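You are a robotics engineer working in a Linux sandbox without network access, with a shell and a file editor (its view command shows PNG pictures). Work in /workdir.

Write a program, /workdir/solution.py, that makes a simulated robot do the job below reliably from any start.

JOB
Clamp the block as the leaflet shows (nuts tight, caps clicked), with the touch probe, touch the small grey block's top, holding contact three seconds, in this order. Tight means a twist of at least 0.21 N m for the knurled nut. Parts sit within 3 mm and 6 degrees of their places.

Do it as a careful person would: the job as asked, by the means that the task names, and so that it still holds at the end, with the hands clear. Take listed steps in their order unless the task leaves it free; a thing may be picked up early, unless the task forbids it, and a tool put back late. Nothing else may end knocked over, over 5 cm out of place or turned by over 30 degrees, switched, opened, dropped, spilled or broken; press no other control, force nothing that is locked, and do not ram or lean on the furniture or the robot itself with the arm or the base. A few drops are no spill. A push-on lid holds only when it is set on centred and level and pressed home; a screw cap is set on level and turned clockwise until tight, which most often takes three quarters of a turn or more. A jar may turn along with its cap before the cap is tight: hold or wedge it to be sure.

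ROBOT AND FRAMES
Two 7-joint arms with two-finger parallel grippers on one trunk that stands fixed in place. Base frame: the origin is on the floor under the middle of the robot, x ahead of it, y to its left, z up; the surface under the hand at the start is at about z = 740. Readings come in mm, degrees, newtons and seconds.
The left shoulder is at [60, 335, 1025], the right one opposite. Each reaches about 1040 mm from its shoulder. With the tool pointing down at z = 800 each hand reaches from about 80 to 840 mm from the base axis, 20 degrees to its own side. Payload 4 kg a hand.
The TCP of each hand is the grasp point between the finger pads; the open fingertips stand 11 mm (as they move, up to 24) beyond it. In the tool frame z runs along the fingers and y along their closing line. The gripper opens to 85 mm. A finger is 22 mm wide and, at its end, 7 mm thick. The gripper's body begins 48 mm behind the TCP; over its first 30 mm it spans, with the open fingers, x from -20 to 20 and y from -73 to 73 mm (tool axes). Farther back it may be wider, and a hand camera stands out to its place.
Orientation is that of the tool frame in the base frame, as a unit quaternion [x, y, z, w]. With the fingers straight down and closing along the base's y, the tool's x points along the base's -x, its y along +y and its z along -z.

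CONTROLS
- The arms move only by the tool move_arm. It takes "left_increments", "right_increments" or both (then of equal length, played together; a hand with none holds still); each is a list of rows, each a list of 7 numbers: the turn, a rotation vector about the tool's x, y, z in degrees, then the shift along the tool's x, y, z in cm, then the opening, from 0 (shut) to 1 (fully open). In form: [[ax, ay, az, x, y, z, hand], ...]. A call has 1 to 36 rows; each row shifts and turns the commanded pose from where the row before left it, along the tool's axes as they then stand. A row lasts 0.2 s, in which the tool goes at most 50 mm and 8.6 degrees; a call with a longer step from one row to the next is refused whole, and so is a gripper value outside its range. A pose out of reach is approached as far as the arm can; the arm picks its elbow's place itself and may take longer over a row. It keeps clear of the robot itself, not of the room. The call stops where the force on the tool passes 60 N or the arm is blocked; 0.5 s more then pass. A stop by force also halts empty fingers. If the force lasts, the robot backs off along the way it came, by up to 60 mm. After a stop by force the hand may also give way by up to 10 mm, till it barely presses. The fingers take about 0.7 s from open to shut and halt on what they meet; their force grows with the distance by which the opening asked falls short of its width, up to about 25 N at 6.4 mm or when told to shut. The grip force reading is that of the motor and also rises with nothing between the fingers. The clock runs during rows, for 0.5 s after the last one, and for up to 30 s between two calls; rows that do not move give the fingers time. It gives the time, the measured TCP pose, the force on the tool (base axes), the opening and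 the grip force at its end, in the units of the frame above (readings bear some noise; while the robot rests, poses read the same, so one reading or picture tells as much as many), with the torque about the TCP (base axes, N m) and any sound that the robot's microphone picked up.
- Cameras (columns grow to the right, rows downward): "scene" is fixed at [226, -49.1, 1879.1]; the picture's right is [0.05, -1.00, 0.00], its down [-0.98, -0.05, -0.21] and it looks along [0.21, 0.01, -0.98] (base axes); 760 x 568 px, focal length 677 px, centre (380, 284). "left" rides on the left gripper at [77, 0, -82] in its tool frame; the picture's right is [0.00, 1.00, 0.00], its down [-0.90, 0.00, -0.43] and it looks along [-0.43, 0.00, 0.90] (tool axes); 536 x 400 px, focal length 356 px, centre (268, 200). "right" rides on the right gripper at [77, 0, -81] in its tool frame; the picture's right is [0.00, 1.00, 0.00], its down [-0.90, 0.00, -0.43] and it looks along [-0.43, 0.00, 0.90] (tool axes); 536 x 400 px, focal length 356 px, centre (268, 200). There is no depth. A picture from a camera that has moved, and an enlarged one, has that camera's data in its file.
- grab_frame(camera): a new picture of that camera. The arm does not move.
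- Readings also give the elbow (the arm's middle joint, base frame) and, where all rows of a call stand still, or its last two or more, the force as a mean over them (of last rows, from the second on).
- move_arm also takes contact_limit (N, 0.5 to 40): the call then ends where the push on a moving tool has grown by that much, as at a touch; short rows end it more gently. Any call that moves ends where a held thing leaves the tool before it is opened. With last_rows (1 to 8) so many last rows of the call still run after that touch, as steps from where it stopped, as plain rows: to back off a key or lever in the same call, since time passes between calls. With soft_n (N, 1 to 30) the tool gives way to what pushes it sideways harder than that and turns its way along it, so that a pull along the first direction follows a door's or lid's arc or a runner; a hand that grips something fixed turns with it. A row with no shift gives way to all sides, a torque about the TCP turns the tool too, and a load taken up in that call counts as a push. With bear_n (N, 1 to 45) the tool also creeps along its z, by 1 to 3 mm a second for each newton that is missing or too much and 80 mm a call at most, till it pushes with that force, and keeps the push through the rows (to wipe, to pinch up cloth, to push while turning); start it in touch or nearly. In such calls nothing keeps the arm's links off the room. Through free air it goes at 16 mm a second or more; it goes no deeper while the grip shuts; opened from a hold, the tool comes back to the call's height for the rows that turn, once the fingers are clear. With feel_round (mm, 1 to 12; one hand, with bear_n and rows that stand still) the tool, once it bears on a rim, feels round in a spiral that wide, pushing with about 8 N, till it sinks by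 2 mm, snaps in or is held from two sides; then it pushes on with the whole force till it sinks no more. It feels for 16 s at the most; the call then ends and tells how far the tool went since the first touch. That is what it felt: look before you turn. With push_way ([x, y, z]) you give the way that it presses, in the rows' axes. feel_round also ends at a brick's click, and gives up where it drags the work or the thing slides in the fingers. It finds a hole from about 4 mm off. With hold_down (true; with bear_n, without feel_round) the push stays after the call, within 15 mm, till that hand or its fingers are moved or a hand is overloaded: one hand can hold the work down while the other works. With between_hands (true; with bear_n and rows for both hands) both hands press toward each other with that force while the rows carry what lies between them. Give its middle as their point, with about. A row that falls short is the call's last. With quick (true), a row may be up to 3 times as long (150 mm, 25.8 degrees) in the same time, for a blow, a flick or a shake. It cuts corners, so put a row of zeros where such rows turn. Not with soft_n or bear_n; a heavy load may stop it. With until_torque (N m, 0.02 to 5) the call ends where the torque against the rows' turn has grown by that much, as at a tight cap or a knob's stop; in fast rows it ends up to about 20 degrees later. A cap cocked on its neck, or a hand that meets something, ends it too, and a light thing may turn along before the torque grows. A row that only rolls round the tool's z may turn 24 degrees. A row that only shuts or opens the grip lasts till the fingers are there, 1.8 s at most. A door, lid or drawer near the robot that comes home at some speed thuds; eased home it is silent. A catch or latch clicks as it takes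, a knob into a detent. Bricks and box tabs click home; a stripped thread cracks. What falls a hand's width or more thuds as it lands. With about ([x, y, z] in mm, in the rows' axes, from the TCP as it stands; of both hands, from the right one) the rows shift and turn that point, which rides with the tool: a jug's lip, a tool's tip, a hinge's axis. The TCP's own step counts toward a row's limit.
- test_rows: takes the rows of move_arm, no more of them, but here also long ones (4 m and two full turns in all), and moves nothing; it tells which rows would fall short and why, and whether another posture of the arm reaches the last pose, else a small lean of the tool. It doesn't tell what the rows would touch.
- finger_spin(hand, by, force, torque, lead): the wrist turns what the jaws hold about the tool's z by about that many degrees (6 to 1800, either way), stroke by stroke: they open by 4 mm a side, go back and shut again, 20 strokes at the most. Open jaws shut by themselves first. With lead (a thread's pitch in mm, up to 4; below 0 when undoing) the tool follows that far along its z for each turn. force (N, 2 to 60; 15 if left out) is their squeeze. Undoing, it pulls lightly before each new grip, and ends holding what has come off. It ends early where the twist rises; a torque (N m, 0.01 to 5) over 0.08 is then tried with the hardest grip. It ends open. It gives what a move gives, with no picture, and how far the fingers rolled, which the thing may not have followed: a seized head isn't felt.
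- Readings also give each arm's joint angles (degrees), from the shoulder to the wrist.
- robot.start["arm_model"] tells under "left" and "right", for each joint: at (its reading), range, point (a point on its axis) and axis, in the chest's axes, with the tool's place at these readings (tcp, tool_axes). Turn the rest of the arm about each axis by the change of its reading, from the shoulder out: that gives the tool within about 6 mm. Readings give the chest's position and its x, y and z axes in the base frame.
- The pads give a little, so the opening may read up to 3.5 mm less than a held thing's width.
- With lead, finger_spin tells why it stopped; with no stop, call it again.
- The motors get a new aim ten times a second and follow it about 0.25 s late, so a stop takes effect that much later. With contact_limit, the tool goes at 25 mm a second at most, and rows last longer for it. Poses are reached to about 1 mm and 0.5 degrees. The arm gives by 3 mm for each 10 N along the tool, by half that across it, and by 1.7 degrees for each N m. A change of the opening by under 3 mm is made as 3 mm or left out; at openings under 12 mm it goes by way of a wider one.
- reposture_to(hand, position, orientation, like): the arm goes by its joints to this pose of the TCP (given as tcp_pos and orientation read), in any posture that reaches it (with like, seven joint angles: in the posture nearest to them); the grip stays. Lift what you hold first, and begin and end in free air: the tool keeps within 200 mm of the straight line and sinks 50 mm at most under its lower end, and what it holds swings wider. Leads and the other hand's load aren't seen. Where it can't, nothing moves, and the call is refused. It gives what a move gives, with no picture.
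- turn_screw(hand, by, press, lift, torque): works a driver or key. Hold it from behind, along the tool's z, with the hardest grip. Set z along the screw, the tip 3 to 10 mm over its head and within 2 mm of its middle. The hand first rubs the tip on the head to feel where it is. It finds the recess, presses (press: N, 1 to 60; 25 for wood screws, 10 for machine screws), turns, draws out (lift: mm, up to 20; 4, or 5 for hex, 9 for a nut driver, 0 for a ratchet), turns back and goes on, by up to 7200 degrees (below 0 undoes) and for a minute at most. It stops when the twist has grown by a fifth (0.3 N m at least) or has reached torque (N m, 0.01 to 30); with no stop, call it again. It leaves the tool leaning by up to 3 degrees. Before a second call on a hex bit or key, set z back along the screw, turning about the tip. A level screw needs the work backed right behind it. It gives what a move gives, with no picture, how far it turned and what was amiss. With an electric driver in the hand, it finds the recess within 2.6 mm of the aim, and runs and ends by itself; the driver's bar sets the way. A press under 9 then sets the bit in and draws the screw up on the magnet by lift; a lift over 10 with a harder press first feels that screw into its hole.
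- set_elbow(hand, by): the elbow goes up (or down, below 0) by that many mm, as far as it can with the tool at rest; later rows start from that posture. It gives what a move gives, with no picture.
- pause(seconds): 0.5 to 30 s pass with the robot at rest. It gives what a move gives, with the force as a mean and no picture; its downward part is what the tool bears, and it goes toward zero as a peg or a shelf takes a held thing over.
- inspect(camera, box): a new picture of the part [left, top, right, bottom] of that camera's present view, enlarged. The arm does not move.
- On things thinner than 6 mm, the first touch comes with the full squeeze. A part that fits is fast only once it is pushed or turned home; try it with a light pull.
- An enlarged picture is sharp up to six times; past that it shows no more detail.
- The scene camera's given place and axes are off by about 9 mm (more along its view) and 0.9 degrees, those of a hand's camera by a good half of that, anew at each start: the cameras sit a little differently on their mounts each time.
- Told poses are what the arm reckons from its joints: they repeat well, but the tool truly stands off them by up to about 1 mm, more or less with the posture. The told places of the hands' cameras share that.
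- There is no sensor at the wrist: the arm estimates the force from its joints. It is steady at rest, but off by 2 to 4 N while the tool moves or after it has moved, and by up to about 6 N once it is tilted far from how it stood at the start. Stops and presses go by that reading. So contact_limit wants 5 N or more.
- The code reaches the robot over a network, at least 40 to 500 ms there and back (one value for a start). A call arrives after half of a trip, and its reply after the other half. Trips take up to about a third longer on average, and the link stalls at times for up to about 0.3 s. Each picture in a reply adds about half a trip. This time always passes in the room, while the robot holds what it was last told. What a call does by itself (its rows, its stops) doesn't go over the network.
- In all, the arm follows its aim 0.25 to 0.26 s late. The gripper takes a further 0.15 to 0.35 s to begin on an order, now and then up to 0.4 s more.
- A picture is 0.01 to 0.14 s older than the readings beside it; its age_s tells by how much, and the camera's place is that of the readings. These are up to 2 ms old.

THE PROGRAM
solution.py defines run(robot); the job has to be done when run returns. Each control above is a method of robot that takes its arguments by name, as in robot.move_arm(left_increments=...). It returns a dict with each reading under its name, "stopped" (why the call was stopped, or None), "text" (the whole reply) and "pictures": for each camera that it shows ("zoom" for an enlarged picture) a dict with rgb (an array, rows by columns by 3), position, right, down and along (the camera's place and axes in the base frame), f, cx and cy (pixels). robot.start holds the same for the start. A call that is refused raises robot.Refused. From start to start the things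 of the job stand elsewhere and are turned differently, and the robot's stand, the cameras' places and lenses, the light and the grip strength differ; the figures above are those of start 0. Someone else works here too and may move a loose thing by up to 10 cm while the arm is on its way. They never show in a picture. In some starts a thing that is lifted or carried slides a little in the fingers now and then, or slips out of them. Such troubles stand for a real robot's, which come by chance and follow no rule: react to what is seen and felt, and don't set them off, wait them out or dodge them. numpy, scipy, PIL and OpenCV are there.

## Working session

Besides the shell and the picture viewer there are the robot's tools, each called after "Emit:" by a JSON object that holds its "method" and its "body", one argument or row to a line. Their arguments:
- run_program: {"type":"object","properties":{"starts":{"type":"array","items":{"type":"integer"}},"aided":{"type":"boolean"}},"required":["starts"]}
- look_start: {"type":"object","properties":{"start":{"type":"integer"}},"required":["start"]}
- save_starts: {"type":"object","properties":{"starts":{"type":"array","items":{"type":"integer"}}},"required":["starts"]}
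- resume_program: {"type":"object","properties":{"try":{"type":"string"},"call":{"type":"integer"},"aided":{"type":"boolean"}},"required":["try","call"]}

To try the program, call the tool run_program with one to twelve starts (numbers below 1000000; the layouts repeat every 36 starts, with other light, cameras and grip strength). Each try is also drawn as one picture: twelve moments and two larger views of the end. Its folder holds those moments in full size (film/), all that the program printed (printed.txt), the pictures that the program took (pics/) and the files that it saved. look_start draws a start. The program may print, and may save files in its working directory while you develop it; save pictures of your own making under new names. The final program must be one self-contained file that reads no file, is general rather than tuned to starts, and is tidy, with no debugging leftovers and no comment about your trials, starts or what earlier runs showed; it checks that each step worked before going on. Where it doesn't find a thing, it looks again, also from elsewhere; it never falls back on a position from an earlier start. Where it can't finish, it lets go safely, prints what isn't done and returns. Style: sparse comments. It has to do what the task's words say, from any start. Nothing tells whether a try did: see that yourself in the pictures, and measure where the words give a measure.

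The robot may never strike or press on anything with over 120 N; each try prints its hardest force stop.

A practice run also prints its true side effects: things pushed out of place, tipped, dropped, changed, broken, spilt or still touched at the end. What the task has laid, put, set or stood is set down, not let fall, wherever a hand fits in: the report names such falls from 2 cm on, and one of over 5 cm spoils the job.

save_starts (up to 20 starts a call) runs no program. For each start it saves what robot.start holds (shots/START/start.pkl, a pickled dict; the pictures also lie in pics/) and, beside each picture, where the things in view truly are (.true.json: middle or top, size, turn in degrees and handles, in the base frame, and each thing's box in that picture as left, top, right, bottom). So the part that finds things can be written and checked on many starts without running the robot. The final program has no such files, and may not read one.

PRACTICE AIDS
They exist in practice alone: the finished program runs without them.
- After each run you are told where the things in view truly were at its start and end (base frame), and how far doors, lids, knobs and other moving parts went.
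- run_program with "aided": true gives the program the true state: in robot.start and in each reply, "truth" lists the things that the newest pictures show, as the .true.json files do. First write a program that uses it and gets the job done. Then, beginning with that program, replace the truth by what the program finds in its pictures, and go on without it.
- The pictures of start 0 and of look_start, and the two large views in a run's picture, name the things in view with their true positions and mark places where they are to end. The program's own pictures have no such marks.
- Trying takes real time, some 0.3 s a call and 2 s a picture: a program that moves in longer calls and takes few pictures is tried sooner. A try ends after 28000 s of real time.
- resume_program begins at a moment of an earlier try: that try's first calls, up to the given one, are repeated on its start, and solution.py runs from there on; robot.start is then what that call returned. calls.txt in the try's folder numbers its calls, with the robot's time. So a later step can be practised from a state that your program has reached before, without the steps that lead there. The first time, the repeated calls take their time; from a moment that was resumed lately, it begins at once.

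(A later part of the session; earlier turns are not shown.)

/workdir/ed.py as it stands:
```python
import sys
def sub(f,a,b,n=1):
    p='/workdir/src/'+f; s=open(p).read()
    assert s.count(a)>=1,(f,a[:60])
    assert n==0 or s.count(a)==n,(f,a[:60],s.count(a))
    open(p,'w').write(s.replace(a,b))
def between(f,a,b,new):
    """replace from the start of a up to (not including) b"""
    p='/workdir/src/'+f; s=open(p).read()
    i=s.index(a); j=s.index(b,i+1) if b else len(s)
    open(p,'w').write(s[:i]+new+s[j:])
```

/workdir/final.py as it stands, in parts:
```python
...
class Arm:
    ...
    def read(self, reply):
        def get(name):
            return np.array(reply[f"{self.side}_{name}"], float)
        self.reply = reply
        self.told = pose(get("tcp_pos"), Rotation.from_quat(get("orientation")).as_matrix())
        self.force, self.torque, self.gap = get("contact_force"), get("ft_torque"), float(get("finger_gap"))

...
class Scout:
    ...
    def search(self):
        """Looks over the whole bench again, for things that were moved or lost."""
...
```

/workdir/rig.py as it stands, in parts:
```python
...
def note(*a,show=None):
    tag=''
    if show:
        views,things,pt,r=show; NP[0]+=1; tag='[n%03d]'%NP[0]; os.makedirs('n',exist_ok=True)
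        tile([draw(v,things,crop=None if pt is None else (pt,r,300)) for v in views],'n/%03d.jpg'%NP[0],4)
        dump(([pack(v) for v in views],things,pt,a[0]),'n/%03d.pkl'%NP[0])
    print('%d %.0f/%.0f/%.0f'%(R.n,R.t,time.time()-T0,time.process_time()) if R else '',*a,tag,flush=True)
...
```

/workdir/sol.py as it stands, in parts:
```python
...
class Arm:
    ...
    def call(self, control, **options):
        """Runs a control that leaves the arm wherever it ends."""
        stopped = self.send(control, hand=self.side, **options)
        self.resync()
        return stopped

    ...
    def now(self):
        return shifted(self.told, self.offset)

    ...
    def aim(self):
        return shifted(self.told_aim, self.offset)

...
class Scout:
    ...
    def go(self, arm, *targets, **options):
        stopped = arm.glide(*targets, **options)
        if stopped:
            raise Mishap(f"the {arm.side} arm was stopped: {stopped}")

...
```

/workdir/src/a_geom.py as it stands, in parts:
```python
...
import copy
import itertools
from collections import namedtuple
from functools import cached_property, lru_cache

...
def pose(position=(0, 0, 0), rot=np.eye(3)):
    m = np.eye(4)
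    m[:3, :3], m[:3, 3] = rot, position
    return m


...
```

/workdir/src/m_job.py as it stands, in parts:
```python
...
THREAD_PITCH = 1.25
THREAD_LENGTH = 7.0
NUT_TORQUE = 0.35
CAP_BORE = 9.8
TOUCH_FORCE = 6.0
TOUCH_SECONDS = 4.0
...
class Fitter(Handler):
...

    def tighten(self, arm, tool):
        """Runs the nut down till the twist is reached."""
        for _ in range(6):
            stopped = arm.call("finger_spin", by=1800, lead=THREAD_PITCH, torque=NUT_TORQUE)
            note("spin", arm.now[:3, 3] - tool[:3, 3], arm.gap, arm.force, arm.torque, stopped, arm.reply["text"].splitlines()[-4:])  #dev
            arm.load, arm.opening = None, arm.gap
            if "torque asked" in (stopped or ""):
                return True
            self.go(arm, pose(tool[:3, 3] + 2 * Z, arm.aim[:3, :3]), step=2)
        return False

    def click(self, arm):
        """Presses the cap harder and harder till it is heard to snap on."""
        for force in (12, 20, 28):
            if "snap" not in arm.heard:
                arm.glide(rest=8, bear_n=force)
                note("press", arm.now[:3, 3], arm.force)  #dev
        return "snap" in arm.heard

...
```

```bash
cd /workdir; python3 - <<'E'
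from ed import *
between('m_job.py','    def tighten(self, arm, tool):','    def click(','''    def tighten(self, arm, tool):
        """Runs the nut down till the twist is reached; a weak hand may slip at one that is still enough."""
        enough = False
        for force in (15, 15, 15, 40, 40, 40):
            stopped = arm.call("finger_spin", by=1800, force=force, lead=THREAD_PITCH, torque=NUT_TORQUE) or ""
            note("spin", arm.now[:3, 3] - tool[:3, 3], arm.gap, arm.force, arm.torque, stopped or None, arm.reply["text"].splitlines()[-3:])  #dev
            arm.load, arm.opening = None, arm.gap
            if enough or "torque asked" in stopped:
                return True
            enough = any(float(twist) >= LEAST_TORQUE for twist in re.findall(r"at about (\\d+\\.\\d+) N m", stopped))
            self.go(arm, pose(tool[:3, 3] + 2 * Z, arm.aim[:3, :3]), step=2)
        return enough

''')
sub('m_job.py','NUT_TORQUE = 0.35\n','NUT_TORQUE = 0.35\nLEAST_TORQUE = 0.3\n')
sub('a_geom.py','import itertools\n','import itertools\nimport re\n')
E
sed -n '/def tighten/,/def finish/p' src/m_job.py; sed -n 100,201p src/c_view.py; cat src/c_zrelief.py src/e_fit.py; cat build.py
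```

```text
    def tighten(self, arm, tool):
        """Runs the nut down till the twist is reached; a weak hand may slip at one that is still enough."""
        enough = False
        for force in (15, 15, 15, 40, 40, 40):
            stopped = arm.call("finger_spin", by=1800, force=force, lead=THREAD_PITCH, torque=NUT_TORQUE) or ""
            note("spin", arm.now[:3, 3] - tool[:3, 3], arm.gap, arm.force, arm.torque, stopped or None, arm.reply["text"].splitlines()[-3:])  #dev
            arm.load, arm.opening = None, arm.gap
            if enough or "torque asked" in stopped:
                return True
            enough = any(float(twist) >= LEAST_TORQUE for twist in re.findall(r"at about (\d+\.\d+) N m", stopped))
            self.go(arm, pose(tool[:3, 3] + 2 * Z, arm.aim[:3, :3]), step=2)
        return enough

    def click(self, arm):
        """Presses the cap harder and harder till it is heard to snap on."""
        for force in (12, 20, 28):
            if "snap" not in arm.heard:
                arm.glide(rest=8, bear_n=force)
                note("press", arm.now[:3, 3], arm.force)  #dev
        return "snap" in arm.heard

    def finish(self, hop, tool):
    def shows(self, pixels):
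        return self.sample(pixels, self.free) > 0.99

    def level(self, image, grid, z):
        """An image laid out on a grid at height z."""
        axes = np.c_[Y * grid.step, X * grid.step, np.r_[grid.low, z] - self.eye]
        lens = np.array([[self.f, 0, self.centre[0]], [0, self.f, self.centre[1]], [0, 0, 1]])
        return cv2.warpPerspective(image, lens @ self.pose[:3, :3].T @ axes, grid.shape[::-1],
                                   flags=cv2.INTER_LINEAR | cv2.WARP_INVERSE_MAP)

    def outline(self, things, grow=0):
        """A mask of the things' silhouettes."""
        mask = np.zeros(self.free.shape, np.uint8)
        for thing in things:
            for piece in thing.shape.solids:
                corners = apply(thing.pose, piece.corners)
                if self.scale(corners).min() < self.f / 5:
                    pixels = np.clip(self.project(corners), -3000, 3000)
                    cv2.fillConvexPoly(mask, cv2.convexHull(np.round(pixels * 8).astype(np.int32)), 1, shift=3)
        return cv2.dilate(mask, disc(grow).astype(np.uint8)) > 0

    @cached_property
    def light(self):
        return cv2.transform(self.rgb.astype(np.float32), np.full((1, 3), 1 / 3))

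    @cached_property
    def contrast(self):
        """Lightness and two hues, weighted so that a step in any of them counts alike."""
        mix = np.array([[1 / 3, 1 / 3, 1 / 3], [1, -1, 0], [0, -1, 1]], np.float32)
        return cv2.transform(cv2.GaussianBlur(cv2.log(self.rgb + np.float32(25)), (0, 0), 0.6), mix)

    def edge_ways(self, blur):
        """Cosine and sine of twice each pixel's edge direction, near 0 where there is no edge."""
        dx, dy = (cv2.Sobel(self.contrast, -1, *order, scale=1 / 8) for order in ((1, 0), (0, 1)))
        xx, yy, xy = (cv2.GaussianBlur(cv2.transform(a * b, np.ones((1, 3))), (0, 0), blur)
                      for a, b in ((dx, dx), (dy, dy), (dx, dy)))
        return np.array([xx - yy, 2 * xy]) / (xx + yy + 0.05 ** 2)

    @cached_property
    def tones(self):
        """Lightness against the mat; redness, yellowness and vividness against neutral grey; hue; greenness."""
        logs = cv2.split(cv2.log(cv2.GaussianBlur(self.rgb + np.float32(4), (0, 0), 0.7)))
        r, g, b = (channel - float(mat) for channel, mat in zip(logs, self.mat))
        red, yellow = r - g - 0.11, g - b + 0.10
        vivid, hue = cv2.cartToPolar(red, yellow, angleInDegrees=True)
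        return (r + g + b) / 3, red, yellow, vivid, hue, ramp(yellow - red, 0.05, 0.15) * ramp(red, 0.0, -0.05)

    def likeness(self, colour):
        """How well each pixel fits a named colour, from 0 to 1."""
        light, red, yellow, vivid, hue, green = self.tones
        if colour in HUES:
            middle, width, least = HUES[colour]
            return ramp(np.abs(wrap(hue - middle)), 1.3 * width, 0.6 * width) * ramp(vivid, 0.7 * least, 1.2 * least)
        if colour in ("brass", "yellow"):
            pure = ramp(vivid + 0.55 * light, 0.68, 0.92)
            return self.likeness("gold") * (0.35 + 0.65 * (pure if colour == "yellow" else 1 - pure))
        pale = ramp(vivid, 0.3, 0.2)
        if colour == "pale":
            return pale * (1 - 0.6 * green)
        if colour == "black":
            return ramp(vivid, 0.45, 0.3) * np.maximum(ramp(light, -0.75, -1.15), (1 - green) * ramp(light, -0.1, -0.3))
        if colour == "grey":
            return pale * np.maximum((1 - green) * ramp(light, 0.45, 0.25), ramp(light, -0.6, -0.9))
        if colour == "steel":
            return pale * (1 - green) * ramp(light, -0.45, 0.1)
        if colour == "paper":
            return pale * ramp(yellow, 0.02, 0.06) * ramp(red, -0.04, 0.0) * ramp(light, -0.1, 0.05)
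        wood = ramp(np.abs(hue - 56), 16, 10) * ramp(vivid, 0.25, 0.35) * ramp(light, 0.4, 0.2)
        return np.maximum(green * ramp(vivid, 0.35, 0.25) * ramp(light, -1.0, -0.7), wood)

    def evidence(self, colour):
        """From 1 where a thing of this colour shows to -1 where none can be."""
        return (self.likeness(colour) * (2 - self.plain * (colour in ("black", "grey"))) - 1) * self.free


def strike(views, things, grow=1):
    for view in views:
        view.free[view.outline(things, grow)] = 0


def disc(radius):
    n = int(np.ceil(radius))
    y, x = np.mgrid[-n:n + 1, -n:n + 1]
    return (np.hypot(x, y) <= radius).astype(np.float32)


class Grid:
    """A level raster over the bench; rows run along x and columns along y."""

    def __init__(self, low, high, step):
        self.low, self.step = np.array(low, float), step
        self.shape = tuple(np.ceil((np.array(high) - self.low) / step).astype(int))

    def points(self, z):
        cells = np.stack(np.indices(self.shape), -1)
        return np.concatenate([self.low + cells * self.step, np.full(self.shape + (1,), z)], -1)

    def cell(self, xy):
        return (np.asarray(xy)[..., :2] - self.low) / self.step

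    def place(self, cell):
        return self.low + np.asarray(cell) * self.step


class Relief:
    """The height of the highest thing over each cell of a grid."""

    def __init__(self, things, grid):
        self.grid, self.heights = grid, np.full(grid.shape, BENCH_Z, np.float32)
        for thing in things:
            for piece in thing.shape.solids:
                self.add(piece, thing.pose)

    def add(self, piece, where):
        corners = apply(where, piece.corners)
        cells = self.grid.cell(corners)
        low = np.maximum(np.floor(cells.min(0)).astype(int), 0)
        high = np.minimum(np.ceil(cells.max(0)).astype(int) + 1, self.grid.shape)
        if np.any(high <= low):
            return
        inside = np.zeros(high - low, np.uint8)
        cv2.fillConvexPoly(inside, cv2.convexHull(np.round((cells - low)[:, ::-1] * 16).astype(np.int32)), 1, shift=4)
        x, y = (self.grid.low[k] + np.arange(low[k], high[k]) * self.grid.step for k in (0, 1))
        top = np.full(inside.shape, corners[:, 2].max())
        for a, b, c, d in piece.planes @ inverse(where):
            if c > 0.15:
                top = np.minimum(top, (-d - a * x[:, None] - b * y) / c)
        patch = self.heights[low[0]:high[0], low[1]:high[1]]
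        np.maximum(patch, top, out=patch, where=inside > 0)

    def drill(self, holes):
        for hole in holes:
            column, row = np.round(self.grid.cell(hole[:3, 3])[::-1] * 16).astype(int)
            cv2.circle(self.heights, (column, row), int(16 * HOLE_RADIUS / self.grid.step), BENCH_Z, -1, shift=4)
        return self

    def widened(self, by):
        """The relief with everything on it wider by so many mm; below 0, narrower."""
        other = Relief([], self.grid)
        other.heights = (cv2.dilate if by > 0 else cv2.erode)(self.heights, disc(abs(by) / self.grid.step + 0.3).astype(np.uint8))
        return other

    def at(self, points):
        rows, columns = (np.clip(((points[..., k] - self.grid.low[k]) / self.grid.step + 0.5).astype(int), 0, self.grid.shape[k] - 1)
                         for k in (0, 1))
        return self.heights[rows, columns]

    def above(self, points):
        """How far the lowest of the points is above the relief."""
        return (points[..., 2] - self.at(points)).min(-1)

    def under(self, thing):
        """How far a thing would have to sink to rest on the relief."""
        return self.above(apply(thing.pose, thing.shape.edges[:, :3]))


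# ---------------------------------------------------------------- fitting shapes to pictures

LOOSE = (20, 20, 20, 30, 30, 30)
LEVEL = (20, 20, 20, 0, 0, 30)
STANDING = (20, 20, 0.03, 0, 0, 30)


def edge_lines(view, where, edges):
    """Points, pixels, picture normals and lengths as seen, of edge samples."""
    points = apply(where, edges[:, :3])
    pixels = view.project(points)
    along = view.project(points + 0.1 * edges[:, 3:6] @ where[:3, :3].T) - pixels
    size = np.linalg.norm(along, axis=1) + 1e-9
    normals = along[:, ::-1] * [1, -1] / size[:, None]
    return points, pixels, normals, edges[:, 12] * size * 10 / view.scale(points)


def unhidden(points, view, others):
    clear = view.shows(view.project(points))
    if others and len(points):
        centre = points.mean(0)
        sight, spread = unit(centre - view.eye), np.linalg.norm(points - centre, axis=1).max()
        middles = np.array([other.middle for other in others]) - view.eye
        for other, off in zip(others, np.linalg.norm(np.cross(middles, sight), axis=1)):
            if off < other.shape.radius + spread:
                clear &= ~other.blocks(points - 0.7 * sight, view.eye)
    return clear


def edge_offsets(view, pixels, normals, reach, soft):
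    """For each edge sample, how many pixels along its normal the picture's edge lies, and its strength."""
    step = max(0.5, reach / 12)
    span = np.arange(-np.ceil(reach / step) - 3, np.ceil(reach / step) + 4) * step
    profile = view.sample(pixels[:, None] + normals[:, None] * span[:, None], view.contrast)
    slope = ndimage.gaussian_filter1d(profile, max(1.0, soft / step), axis=1, order=1)
    strength = np.linalg.norm(slope, axis=2) * max(step, soft)
    inner = strength[:, 1:-1]
    peaks = (inner >= strength[:, :-2]) & (inner > strength[:, 2:])
    worth = peaks * inner * np.exp(-(span[1:-1] / reach) ** 2)
    at, rows = worth.argmax(1) + 1, np.arange(len(pixels))
    before, top, after = strength[rows, at - 1], strength[rows, at], strength[rows, at + 1]
    shift = np.clip(0.5 * (before - after) / np.minimum(before - 2 * top + after, -1e-6), -0.5, 0.5)
    return span[at] + shift * step, top * peaks[rows, at - 1]


def refine(thing, views, others=(), reaches=(3, 2, 1.2, 0.7, 0.5), slack=LOOSE, axes=np.eye(3)):
    """The pose that lays the thing's edges on those of the pictures.

    slack tells how far its middle may go along the given axes and how far it may turn about them.
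    """
    shape, where, moved = thing.shape, thing.pose, np.zeros(6)
    prior = 1 / np.maximum(slack, 1e-3) ** 2
    views = [view.around(thing.middle, shape.radius + 8) for view in views]
    for reach in reaches:
        middle, rows = apply(where, shape.middle), []
        for view in views:
            edges = shape.seen_from(apply(inverse(where), view.eye))[0]
            points, pixels, normals, lengths = edge_lines(view, where, edges)
            scale = view.scale(middle)
            offsets, strength = edge_offsets(view, pixels, normals, max(2.0, reach * scale), view.softness)
            planes = np.c_[normals, np.sum(normals * (view.centre - pixels), 1) / view.f] @ view.pose[:3, :3].T
            error = 0.1 + 0.5 / scale
            weights = unhidden(points, view, others) * lengths * edges[:, 13] / shape.spacing / (1 + (0.03 / (strength + 1e-6)) ** 2)
            rows.append(np.c_[planes @ axes, np.radians(np.cross(points - middle, planes)) @ axes,
                              offsets / view.scale(points), weights / error ** 2,
                              np.full(len(points), max(0.4 * reach, 0.6 / scale))])
        rows = np.concatenate(rows)
        jacobian, offsets, weights, tolerance = rows[:, :6], *rows[:, 6:].T
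        step = np.zeros(6)
        for widen in (2, 1.4, 1, 1):
            trust = weights / (1 + ((offsets - jacobian @ step) / (widen * tolerance)) ** 2) ** 2 / 4
            step = np.linalg.solve(jacobian.T * trust @ jacobian + np.diag(prior),
                                   jacobian.T @ (trust * offsets) - prior * moved)
        moved += step
        where = pose(middle + axes @ step[:3], from_rotvec(axes @ step[3:])) @ shifted(where, -middle)
    return Thing(shape, where)


class Witness:
    """One picture's evidence for a shape near a point, with edges blurred for a search in steps of that many mm.

    Of a shaded thing, as between the fingers, the lightness tells nothing.
    """

    WAYS = np.array([[np.cos(a), np.sin(a)] for a in np.arange(8) * np.pi / 4], np.float32)

    def __init__(self, view, shape, point, reach, step=0.0, shaded=False):
        self.shape, self.rough = shape, step > 0
        self.view = view = view.around(point, shape.radius + reach, 2.4 / step if step else min(2.0, 90 / shape.radius))
        ways = view.edge_ways(max(0.7, 0.7 * step * view.scale(point)))
        edges = (np.tensordot(self.WAYS, ways, 1) - np.float32(0.3)) * view.free
        colours = [SHADED.get(colour, colour) for colour in shape.colours] if shaded else shape.colours
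        layers = np.concatenate([edges, [view.evidence(colour) for colour in colours], [view.free]])
        self.margin = int(2 * reach * view.scale(point)) + 2
        self.layers = np.pad(layers, [(0, 0)] + [(2 * self.margin,) * 2] * 2)

    def template(self, where, others=()):
        """The layers, places and weights of the shape's samples, with the shape at where."""
        view, shape = self.view, self.shape
        sight = unit(view.eye - apply(where, shape.middle)) @ where[:3, :3]
        edges, faces = (shape.seen_along(tuple(np.round(sight * 8))) if self.rough
                        else shape.seen_from(apply(inverse(where), view.eye)))
        if others:
            edges, faces = (rows[unhidden(apply(where, rows[:, :3]), view, others)] for rows in (edges, faces))
        _, pixels, normals, lengths = edge_lines(view, where, edges)
        ways = np.round(np.arctan2(normals[:, 1], normals[:, 0]) * 8 / np.pi) % 8
        areas = np.maximum(faces[:, 3:6] @ sight, 0) * 2.5 * shape.spacing ** 2 / shape.radius
        pixels = np.concatenate([pixels, view.project(apply(where, faces[:, :3]))])
        pixels = np.round(np.clip(pixels, -self.margin, view.size + self.margin - 1)) + 2 * self.margin
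        return (np.concatenate([ways, 8 + faces[:, 6]]).astype(int), (pixels @ [1, self.layers.shape[2]]).astype(int),
                np.concatenate([lengths * edges[:, 13], areas]).astype(np.float32))

    def shifts(self, point, moves):
        """The unlike shifts in the layers that some moves from point make, and which of them each move makes."""
        shifts = np.round(np.clip(self.view.project(point + moves) - self.view.project(point), -self.margin, self.margin))
        return np.unique((shifts @ [1, self.layers.shape[2]]).astype(int), return_inverse=True)

    def weigh(self, where, shifts, same):
        """The evidence, in mm of edge, for the shape at where after each move."""
        layers, places, weights = self.template(where)
        return (self.layers.take(layers * self.layers[0].size + places + shifts[:, None]) @ weights)[same]

    def verdict(self, where, others):
        """The evidence for the shape at where, and the most there could be."""
        layers, places, weights = self.template(where, others)
        return (self.layers.take(layers * self.layers[0].size + places) @ weights,
                self.layers[-1].take(places) @ (weights * np.where(layers < 8, 0.7, 1)))


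def best_views(views, point, radius, count):
    """The views that show most of the place round point, from ways as different as can be."""
    rim = point + radius * np.r_[circle(8), [[0, 0, 0]] * 4]
    worth = {view: view.shows(view.project(rim)).mean() * min(view.scale(point), 2) ** 0.5 for view in views}
    chosen = []
    while len(chosen) < count and worth and max(worth.values()) > 0.1:
        chosen.append(max(worth, key=worth.get))
        del worth[chosen[-1]]
        for view in worth:
            worth[view] *= min(1, 0.3 + angle(view.eye - point, chosen[-1].eye - point) / 30)
    return chosen


def judge(thing, witnesses, others=()):
    score, most = np.sum([witness.verdict(thing.pose, others) for witness in witnesses], 0)
    thing.match, thing.score = score / (most + thing.shape.radius), score / len(witnesses)
    return thing


def scan(shape, views, point, rotations, spread, step, allowed=None):
    """For each rotation the best of the allowed places for the shape's middle near point, the likeliest first."""
    witnesses = [Witness(view, shape, point, max(spread) + 2, step) for view in views]
    moves = np.stack(np.meshgrid(*[np.arange(-(r // step), r // step + 1) * step for r in spread]), -1).reshape(-1, 3)
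    moves = moves[allowed(point + moves)] if allowed else moves
    shifts = [witness.shifts(point, moves) for witness in witnesses]
    found = []
    for rot in rotations if len(moves) else []:
        where = pose(point - rot @ shape.middle, rot)
        score = sum(witness.weigh(where, *shift) for witness, shift in zip(witnesses, shifts)) / len(views)
        found.append(Thing(shape, shifted(where, moves[score.argmax()])))
        found[-1].score = score.max()
    return likeliest(found)


def likeliest(things):
    return sorted(things, key=lambda thing: -thing.score)


def unlike(things, count, degrees, distance=np.inf):
    """The first so many things that differ from each other by that turn or that distance."""
    kept = []
    for thing in things:
        if len(kept) < count and all(turned(thing.shape, thing.pose, other.pose) > degrees
                                     or np.linalg.norm(thing.middle - other.middle) > distance for other in kept):
            kept.append(thing)
    return kept


def levelled(thing):
    """The thing turned about its middle so that its z is plumb."""
    up = Z if thing.tilt < 90 else -Z
    return Thing(thing.shape, pose(thing.middle, swing(thing.pose[:3, 2], up)) @ shifted(thing.pose, -thing.middle))


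def polish(guesses, views, tries, ground, others=(), reach=4.0):
    """The best of some unlike guesses once they are refined; a thing is likelier to stand level and to rest on the ground."""
    shape, fits = guesses[0].shape, []
    witnesses = [Witness(view, shape, guesses[0].middle, 16) for view in views]
    parts = [witness.view for witness in witnesses]
    reaches = np.array([1, 0.7, 0.5, 0.35, 0.25]) * reach

    def enter(thing, bonus):
        judge(thing, witnesses, others)
        credit = bonus - 0.04 * np.clip(abs(ground.under(thing)) - 1.5, 0, 8)
        thing.score += credit * abs(thing.score)
        thing.match += credit * abs(thing.match)
        fits.append(thing)
    for guess in unlike(guesses, tries, 32):
        if abs(guess.pose[2, 2]) > 0.85:
            level = refine(levelled(guess), parts, others, reaches[:3], LEVEL)
            drop = ground.under(level)
            if abs(drop) < 9:
                enter(refine(Thing(shape, shifted(level.pose, -drop * Z)), parts, others, reaches[1:], STANDING), 0.08)
            if abs(drop) > 2:
                enter(level, 0.04)
        if abs(guess.pose[2, 2]) < 0.999 or shape.turns:
            enter(refine(guess, parts, others, reaches), 0.0)
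    best = likeliest(fits)[0]
    return best.moved(-ground.under(best) * Z) if -2 < ground.under(best) < 0 else best


def turned(shape, one, other):
    """The angle between two poses of a shape, its symmetries aside."""
    if shape.turns == 0:
        between = angle(one[:3, 2], other[:3, 2])
        return min(between, 180 - between) if shape in (BUSH, WASHER) else between
    return min(apart(one @ pose(rot=turn(Z, 360 * k / shape.turns)), other)[1] for k in range(shape.turns))


@lru_cache(maxsize=None)
def attitudes(shape):
    """Rotations from which a fit finds any way that the shape may lie."""
    if shape is PROBE:
        return [turn(Z, yaw) @ turn(Y, 90 + pitch) @ turn(Z, roll)
                for yaw in range(0, 360, 12) for pitch in (0, -15, 15) for roll in (0, 90)]
    if shape.turns:
        leans = [np.eye(3)] + [turn(axis, 13 * way) for axis in (X, Y) for way in (-1, 1)] * (shape in (BLOCK, STRAP))
        return [turn(Z, yaw) @ lean for yaw in range(0, 360 // shape.turns, 10) for lean in leans]
    rings = [(0, 1), (25, 8), (48, 14), (72, 20), (90, 24), (110, 16), (132, 12), (155, 8), (180, 1)]
    rings = rings[:5] if shape in (BUSH, WASHER) else rings
    return [turn(Z, 360 * k / count) @ turn(Y, tilt) for tilt, count in rings for k in range(count)]


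@lru_cache(maxsize=None)
def tumbles(shape):
    """Rotations near to any way that a large part may have fallen."""
    tilts = np.arange(0, 91 if shape is COPPER else 181, 18)
    rolls = np.arange(0, 360 / shape.turns, 60 if shape is PROBE else 18)
    return [turn(Z, yaw) @ turn(Y, tilt) @ turn(Z, roll - yaw) for tilt in tilts for roll in rolls
            for yaw in np.linspace(0, 360, max(1, round(20 * np.sin(np.radians(tilt)))), endpoint=False)]


def wobbles(rot, degrees):
    """A rotation, and that rotation turned either way about each axis."""
    return [from_rotvec(np.array(by)) @ rot for by in itertools.product((0, -degrees, degrees), repeat=3)]
import glob,sys,re
src=''.join(open(f).read() for f in sorted(glob.glob('/workdir/src/*.py')))
open('/workdir/sol.py','w').write(src)
final=''.join(l for l in src.splitlines(True) if not l.rstrip().endswith('#dev'))
open('/workdir/final.py','w').write(final)
```

```bash
cd /workdir; python3 build.py; cat > lint.py <<'E'
import ast,re,collections
src=open('final.py').read(); t=ast.parse(src)
loads=collections.Counter()
for n in ast.walk(t):
    if isinstance(n,ast.Name) and isinstance(n.ctx,ast.Load): loads[n.id]+=1
    if isinstance(n,ast.Attribute) and isinstance(n.ctx,ast.Load): loads[n.attr]+=1
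for n in ast.walk(t):
    if isinstance(n,(ast.FunctionDef,ast.ClassDef)) and not loads[n.name] and not n.name.startswith('__') and n.name!='run': print('unused def',n.name)
    if isinstance(n,ast.Attribute) and isinstance(n.ctx,ast.Store) and not loads[n.attr]: print('unused attr',n.attr,n.lineno)
    if isinstance(n,(ast.Import,ast.ImportFrom)):
        for a in n.names:
            if not loads[a.asname or a.name]: print('unused import',a.name)
for n in t.body:
    if isinstance(n,ast.Assign):
        for m in ast.walk(n):
            if isinstance(m,ast.Name) and isinstance(m.ctx,ast.Store) and not loads[m.id] and m.id!='_': print('unused global',m.id)
for f in ast.walk(t):
    if isinstance(f,ast.FunctionDef):
        L={m.id for m in ast.walk(f) if isinstance(m,ast.Name) and isinstance(m.ctx,ast.Load)}
        for m in ast.walk(f):
            if isinstance(m,ast.Name) and isinstance(m.ctx,ast.Store) and m.id not in L and m.id!='_': print('unused local',f.name,m.id,m.lineno)
            if isinstance(m,ast.arg) and m.arg not in L and m.arg!='self': print('unused arg',f.name,m.arg)
lines=src.splitlines()
print(len(lines),'lines; >120:',sum(len(l)>120 for l in lines),'max',max(map(len,lines)))
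if re.search(r'\n\n\n\n',src): print('triple blank',[src[:m.start()].count('\n') for m in re.finditer(r'\n\n\n\n',src)])
print([l for l in lines if re.search(r'note\(|checkpoint|#dev|open\(',l)])
E
python3 lint.py; python3 -m black --version; python3 -m pyflakes --version; grep -n '.\{121,\}' src/*.py | grep -v '#dev'
```

```text
unused attr torque 1030
unused local hold_contact stopped 2390
2465 lines; >120: 54 max 149
triple blank [102]
[]
src/b_shapes.py:168:HOLDER = Shape("probe holder", [lathe("grey", (0, 30), (6.5, 30)), lathe("grey", (6.5, 19), (54, 19)), mouth(54, 14)], 0, 7)
src/b_shapes.py:175:BUSH = Shape("brass bush", [lathe("brass", (0, 8.3), (0.5, 8.8), (10.9, 8.8), (11.4, 8.3)), mouth(0, 5), mouth(11.4, 5)])
src/b_shapes.py:184:                             box("grey", (-13.4, 13.4), (-7.3, 7.3), (40, 54)), box("grey", (-20, 20), (-10, 10), (54, 62))], 2, 7)
src/c_zrelief.py:38:        other.heights = (cv2.dilate if by > 0 else cv2.erode)(self.heights, disc(abs(by) / self.grid.step + 0.3).astype(np.uint8))
src/c_zrelief.py:42:        rows, columns = (np.clip(((points[..., k] - self.grid.low[k]) / self.grid.step + 0.5).astype(int), 0, self.grid.shape[k] - 1)
src/e_fit.py:65:            weights = unhidden(points, view, others) * lengths * edges[:, 13] / shape.spacing / (1 + (0.03 / (strength + 1e-6)) ** 2)
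src/e_fit.py:117:        shifts = np.round(np.clip(self.view.project(point + moves) - self.view.project(point), -self.margin, self.margin))
src/e_fit.py:187:    """The best of some unlike guesses once they are refined; a thing is likelier to stand level and to rest on the ground."""
src/h_arm.py:29:        lean = np.arccos(wrist[:, 2] / reach) - np.arctan2(self.fore * np.sin(bend), self.upper + self.fore * np.cos(bend))
src/h_arm.py:42:        within = ((inward * angles[:, 0] < 80) & (elbow > 13) & (elbow < 135) & (twist < 115) & (bend > 12) & (bend < 108)
src/h_arm.py:120:        """Splits the camera's told place, seen from the TCP, into its mount on the hand and a level bias of the readings."""
src/i_bench.py:76:        ground = Relief([thing for thing in things if thing in self.furniture], Grid(point[:2] - 120, point[:2] + 120, 1.0))
src/i_bench.py:87:        bare = (relief.heights < BENCH_Z + 1) & (points[..., 0] > max(self.front + 25, 270)) & (np.abs(points[..., 1] - self.plate[1, 3]) < 350)
src/i_bench.py:113:        for shape, size, level in ((RACK, (176, 172), 8), (RAILS, (144, 128), 8), (HOLDER, (50, 50), 8), (CAN, (52, 52), 96)):
src/i_bench.py:136:        return [self.plate @ pose(at) for at in HOLES] + [rack @ pose(np.add(at, 18 * Z)) for rack in racks for at in RACK_HOLES]
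src/i_bench.py:139:        dark = [Thing(HOLE, where) for where in self.holes()] + [thing for thing in self.furniture if thing.shape is HOLDER]
src/i_bench.py:145:        """Places where a colour shows in a patch of about the shape's size, each with its strength; lines count less."""
src/i_bench.py:192:        return polish(guesses, views, tries, self.ground(point, but), self.around(point, 80 if large else 60, but), 6.0 if large else 4.0)
src/i_bench.py:197:        rough = [guess for place in places for guess in self.scan_over(shape, views, place, tumbles(shape), (25, 25, 35), 5.0)[:60]]
src/i_bench.py:219:        return self.fit_among(scan(shape, views, guess.middle, ways or [guess.pose[:3, :3]], (9, 9, 9), 3.0), views, 2, [guess])
src/i_bench.py:236:                fits += [self.fit_among(scan(shape, views, seed, attitudes(shape), (shape.radius / 2, shape.radius / 2, 6), 2.0), views, 4)
src/i_bench.py:304:        edge = max((front[np.abs((front - a) @ unit((b - a)[::-1] * [1, -1])) < 4] for a, b in pairs), key=len, default=front)
src/j_plan.py:7:LYING = {BLOCK: [turn(X, 105.8), turn(Y, 125.5)], STRAP: [turn(Y, -90), turn(X, 90), turn(X, 180)], COPPER: [], WASHER: []}
src/j_plan.py:33:        if shape is PROBE and (depth < 8 or np.abs(apply(inverse(grip.tool), shape.pieces[-1].corners)[:, 0]).min() < 23):
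src/j_plan.py:36:            yield grip._replace(cost=grip.cost + 0.4 * max(min(high - low, 14) - contact, 0) + 1.3 * max(6 - inside.max(), 0))
src/j_plan.py:49:            yield grip._replace(cost=4 + width / 8 + 2.5 * shape.radius / area + np.linalg.norm(point - shape.middle) / 8)
src/j_plan.py:74:    for yaw, tilt, depth, aside in itertools.product(range(0, 360, 10), range(-40, 41, 20), range(-9, 7, 3), (0, -6, 6)):
src/j_plan.py:92:    for yaw, tilt, off in itertools.product(range(0, 360, 15), (0, -20, 20), np.r_[[0 * Z], 3 * circle(8), 6 * circle(8)]):
src/j_plan.py:154:            again = sum(3.0 * (np.abs(tools[:, :3, 1] @ line) > 0.9) + 2.0 * (arm is other) for other, line in thing.failed)
src/j_plan.py:160:        fine, coarse = (self.bench.relief(self.thing.middle, reach, step, self.but) for reach, step in ((130, 1.0), (400, 4.0)))
src/j_plan.py:219:    return [Stance(thing, bench, arms, [part], 6.0 if shape in (POST, BUSH, WASHER, NUT, CAP) else 1.0) for thing in things
src/j_plan.py:228:        stances.append(Stance(things[0], bench, arms, [part], 15.0, ways=(ways, np.array([thing.pose for thing in things]))))
src/j_plan.py:233:    """Places that a part can be slid to, where it gains that much in room and nearness to the middle; the best first."""
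src/j_plan.py:242:        track = list(itertools.takewhile(lambda thing: relief.under(thing) > floor, (part.moved(way * far) for far in range(4, 45, 4))))
src/j_plan.py:257:    """The first hop of the easiest way to bring a part to a stance, with the cost of the whole way, if that is under limit."""
src/j_plan.py:265:    for (one, first), (other, last) in sorted(pairs, key=lambda pair: pair[0][1].cost + pair[1][1].cost + HOP_COST * (pair[0][0] is not pair[1][0])):
src/k_scout.py:8:SIGHT_LINES = [turn(Z, yaw) @ turn(Y, lean) @ Z for lean, count in ((36, 12), (18, 6)) for yaw in range(0, 360, 360 // count)]
src/k_scout.py:15:    points = np.r_[fingers(round(gap or min(arm.gap, 30))).edges[::3, :3], fingers(FULL_GAP).corners[:0 if gap else None], BODY_POINTS]
src/k_scout.py:94:            tools = [looking(centre + (x - back, arm.sign * (y + back), 0), distance, arm.sign * yaw, lean) for back in (0, 20, 40, 60, 80)]
src/k_scout.py:140:            witnesses = [Witness(view, part.shape, part.middle, 2) for view in best_views(views, part.middle, part.shape.radius, 4)]
src/k_scout.py:159:            return lead[0] - 0.13 * sum(family == lead[1] and np.linalg.norm((lead[2] - dud)[:2]) < 20 for family, dud in self.duds)
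src/k_scout.py:163:                if tries and sum(bench.lacks(shape) for shape in family) > 0 and all(part.distance(point) > 4 for part in bench.parts):
src/k_scout.py:178:                found.append((arm, pose(point + distance * line, rot) @ inverse(MOUNT), line, 12 * clear - distance / 100 - line[2] * 10))
src/k_scout.py:211:            thing = bench.fit_large(family[0], views, point, known) if large else bench.fit_any_way(family, views, point)
src/k_scout.py:213:            if thing.match < FAIR_MATCH[thing.shape] or np.linalg.norm(thing.middle - point) < max(0.6 * thing.shape.radius, 25):
src/l_hands.py:49:        arm.load = Thing(part.shape, shifted(inverse(ideal) @ seen.pose, apply(inverse(arm.now), ideal[:3, 3]) * (1, 0, 1)))
src/l_hands.py:57:        """Measures how the part sits between the pads, where it may have slid or swung; False if it cannot be made out."""
src/l_hands.py:68:        where = likeliest_pose(held.pose @ pose(rot=turn(Z, roll)) for roll in range(0, 180 if shape is PROBE else 1, 10))
src/l_hands.py:162:        return [other for other in self.bench.around(part.middle, part.shape.radius, [part]) if other in self.bench.parts
src/l_hands.py:191:        near = [other for other in self.bench.around(part.middle, 50, [part]) if other in self.bench.parts and not self.covers(other)]
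src/l_hands.py:220:        """The hop that brings one of the parts to end; where it takes more than one, makes the first and returns None."""
src/m_job.py:73:            waits = part.shape in (PIN, BUSH) and np.linalg.norm((part.middle - seat.middle)[:2]) > 14 + part.shape.radius
src/m_job.py:85:        strike([view], self.bench.around(seat.middle, 200, self.bench.furniture[:1]) + [Thing(seat.shape, arm.now @ arm.load.pose)])
src/m_job.py:182:        swung = [judge(Thing(STRAP, seat.pose @ pose(rot=turn(Z, yaw))), witnesses, others) for yaw in range(-51, 52, 3)]
python3.13: No module named black
python3.13: No module named pyflakes
```

```bash
cd /workdir; cp -r src bak/src_$(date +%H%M); python3 build.py; python3 lint.py; wc -l src/*.py final.py; ls runs | tail -15
```

```text
unused attr torque 1030
unused local hold_contact stopped 2390
2465 lines; >120: 54 max 149
triple blank [102]
[]
   104 src/a_geom.py
   186 src/b_shapes.py
   201 src/c_view.py
    52 src/c_zrelief.py
   112 src/d_plate.py
   246 src/e_fit.py
    37 src/g_hand.py
   208 src/h_arm.py
   319 src/i_bench.py
   271 src/j_plan.py
   225 src/k_scout.py
   231 src/l_hands.py
   301 src/m_job.py
  2465 final.py
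  4958 total
020_start72
020_start73
020_start75
020_start77
020_start98
021_start100
021_start105
021_start136
021_start20
021_start82
021_start88
021_start89
021_start92
021_start96
021_start99
```

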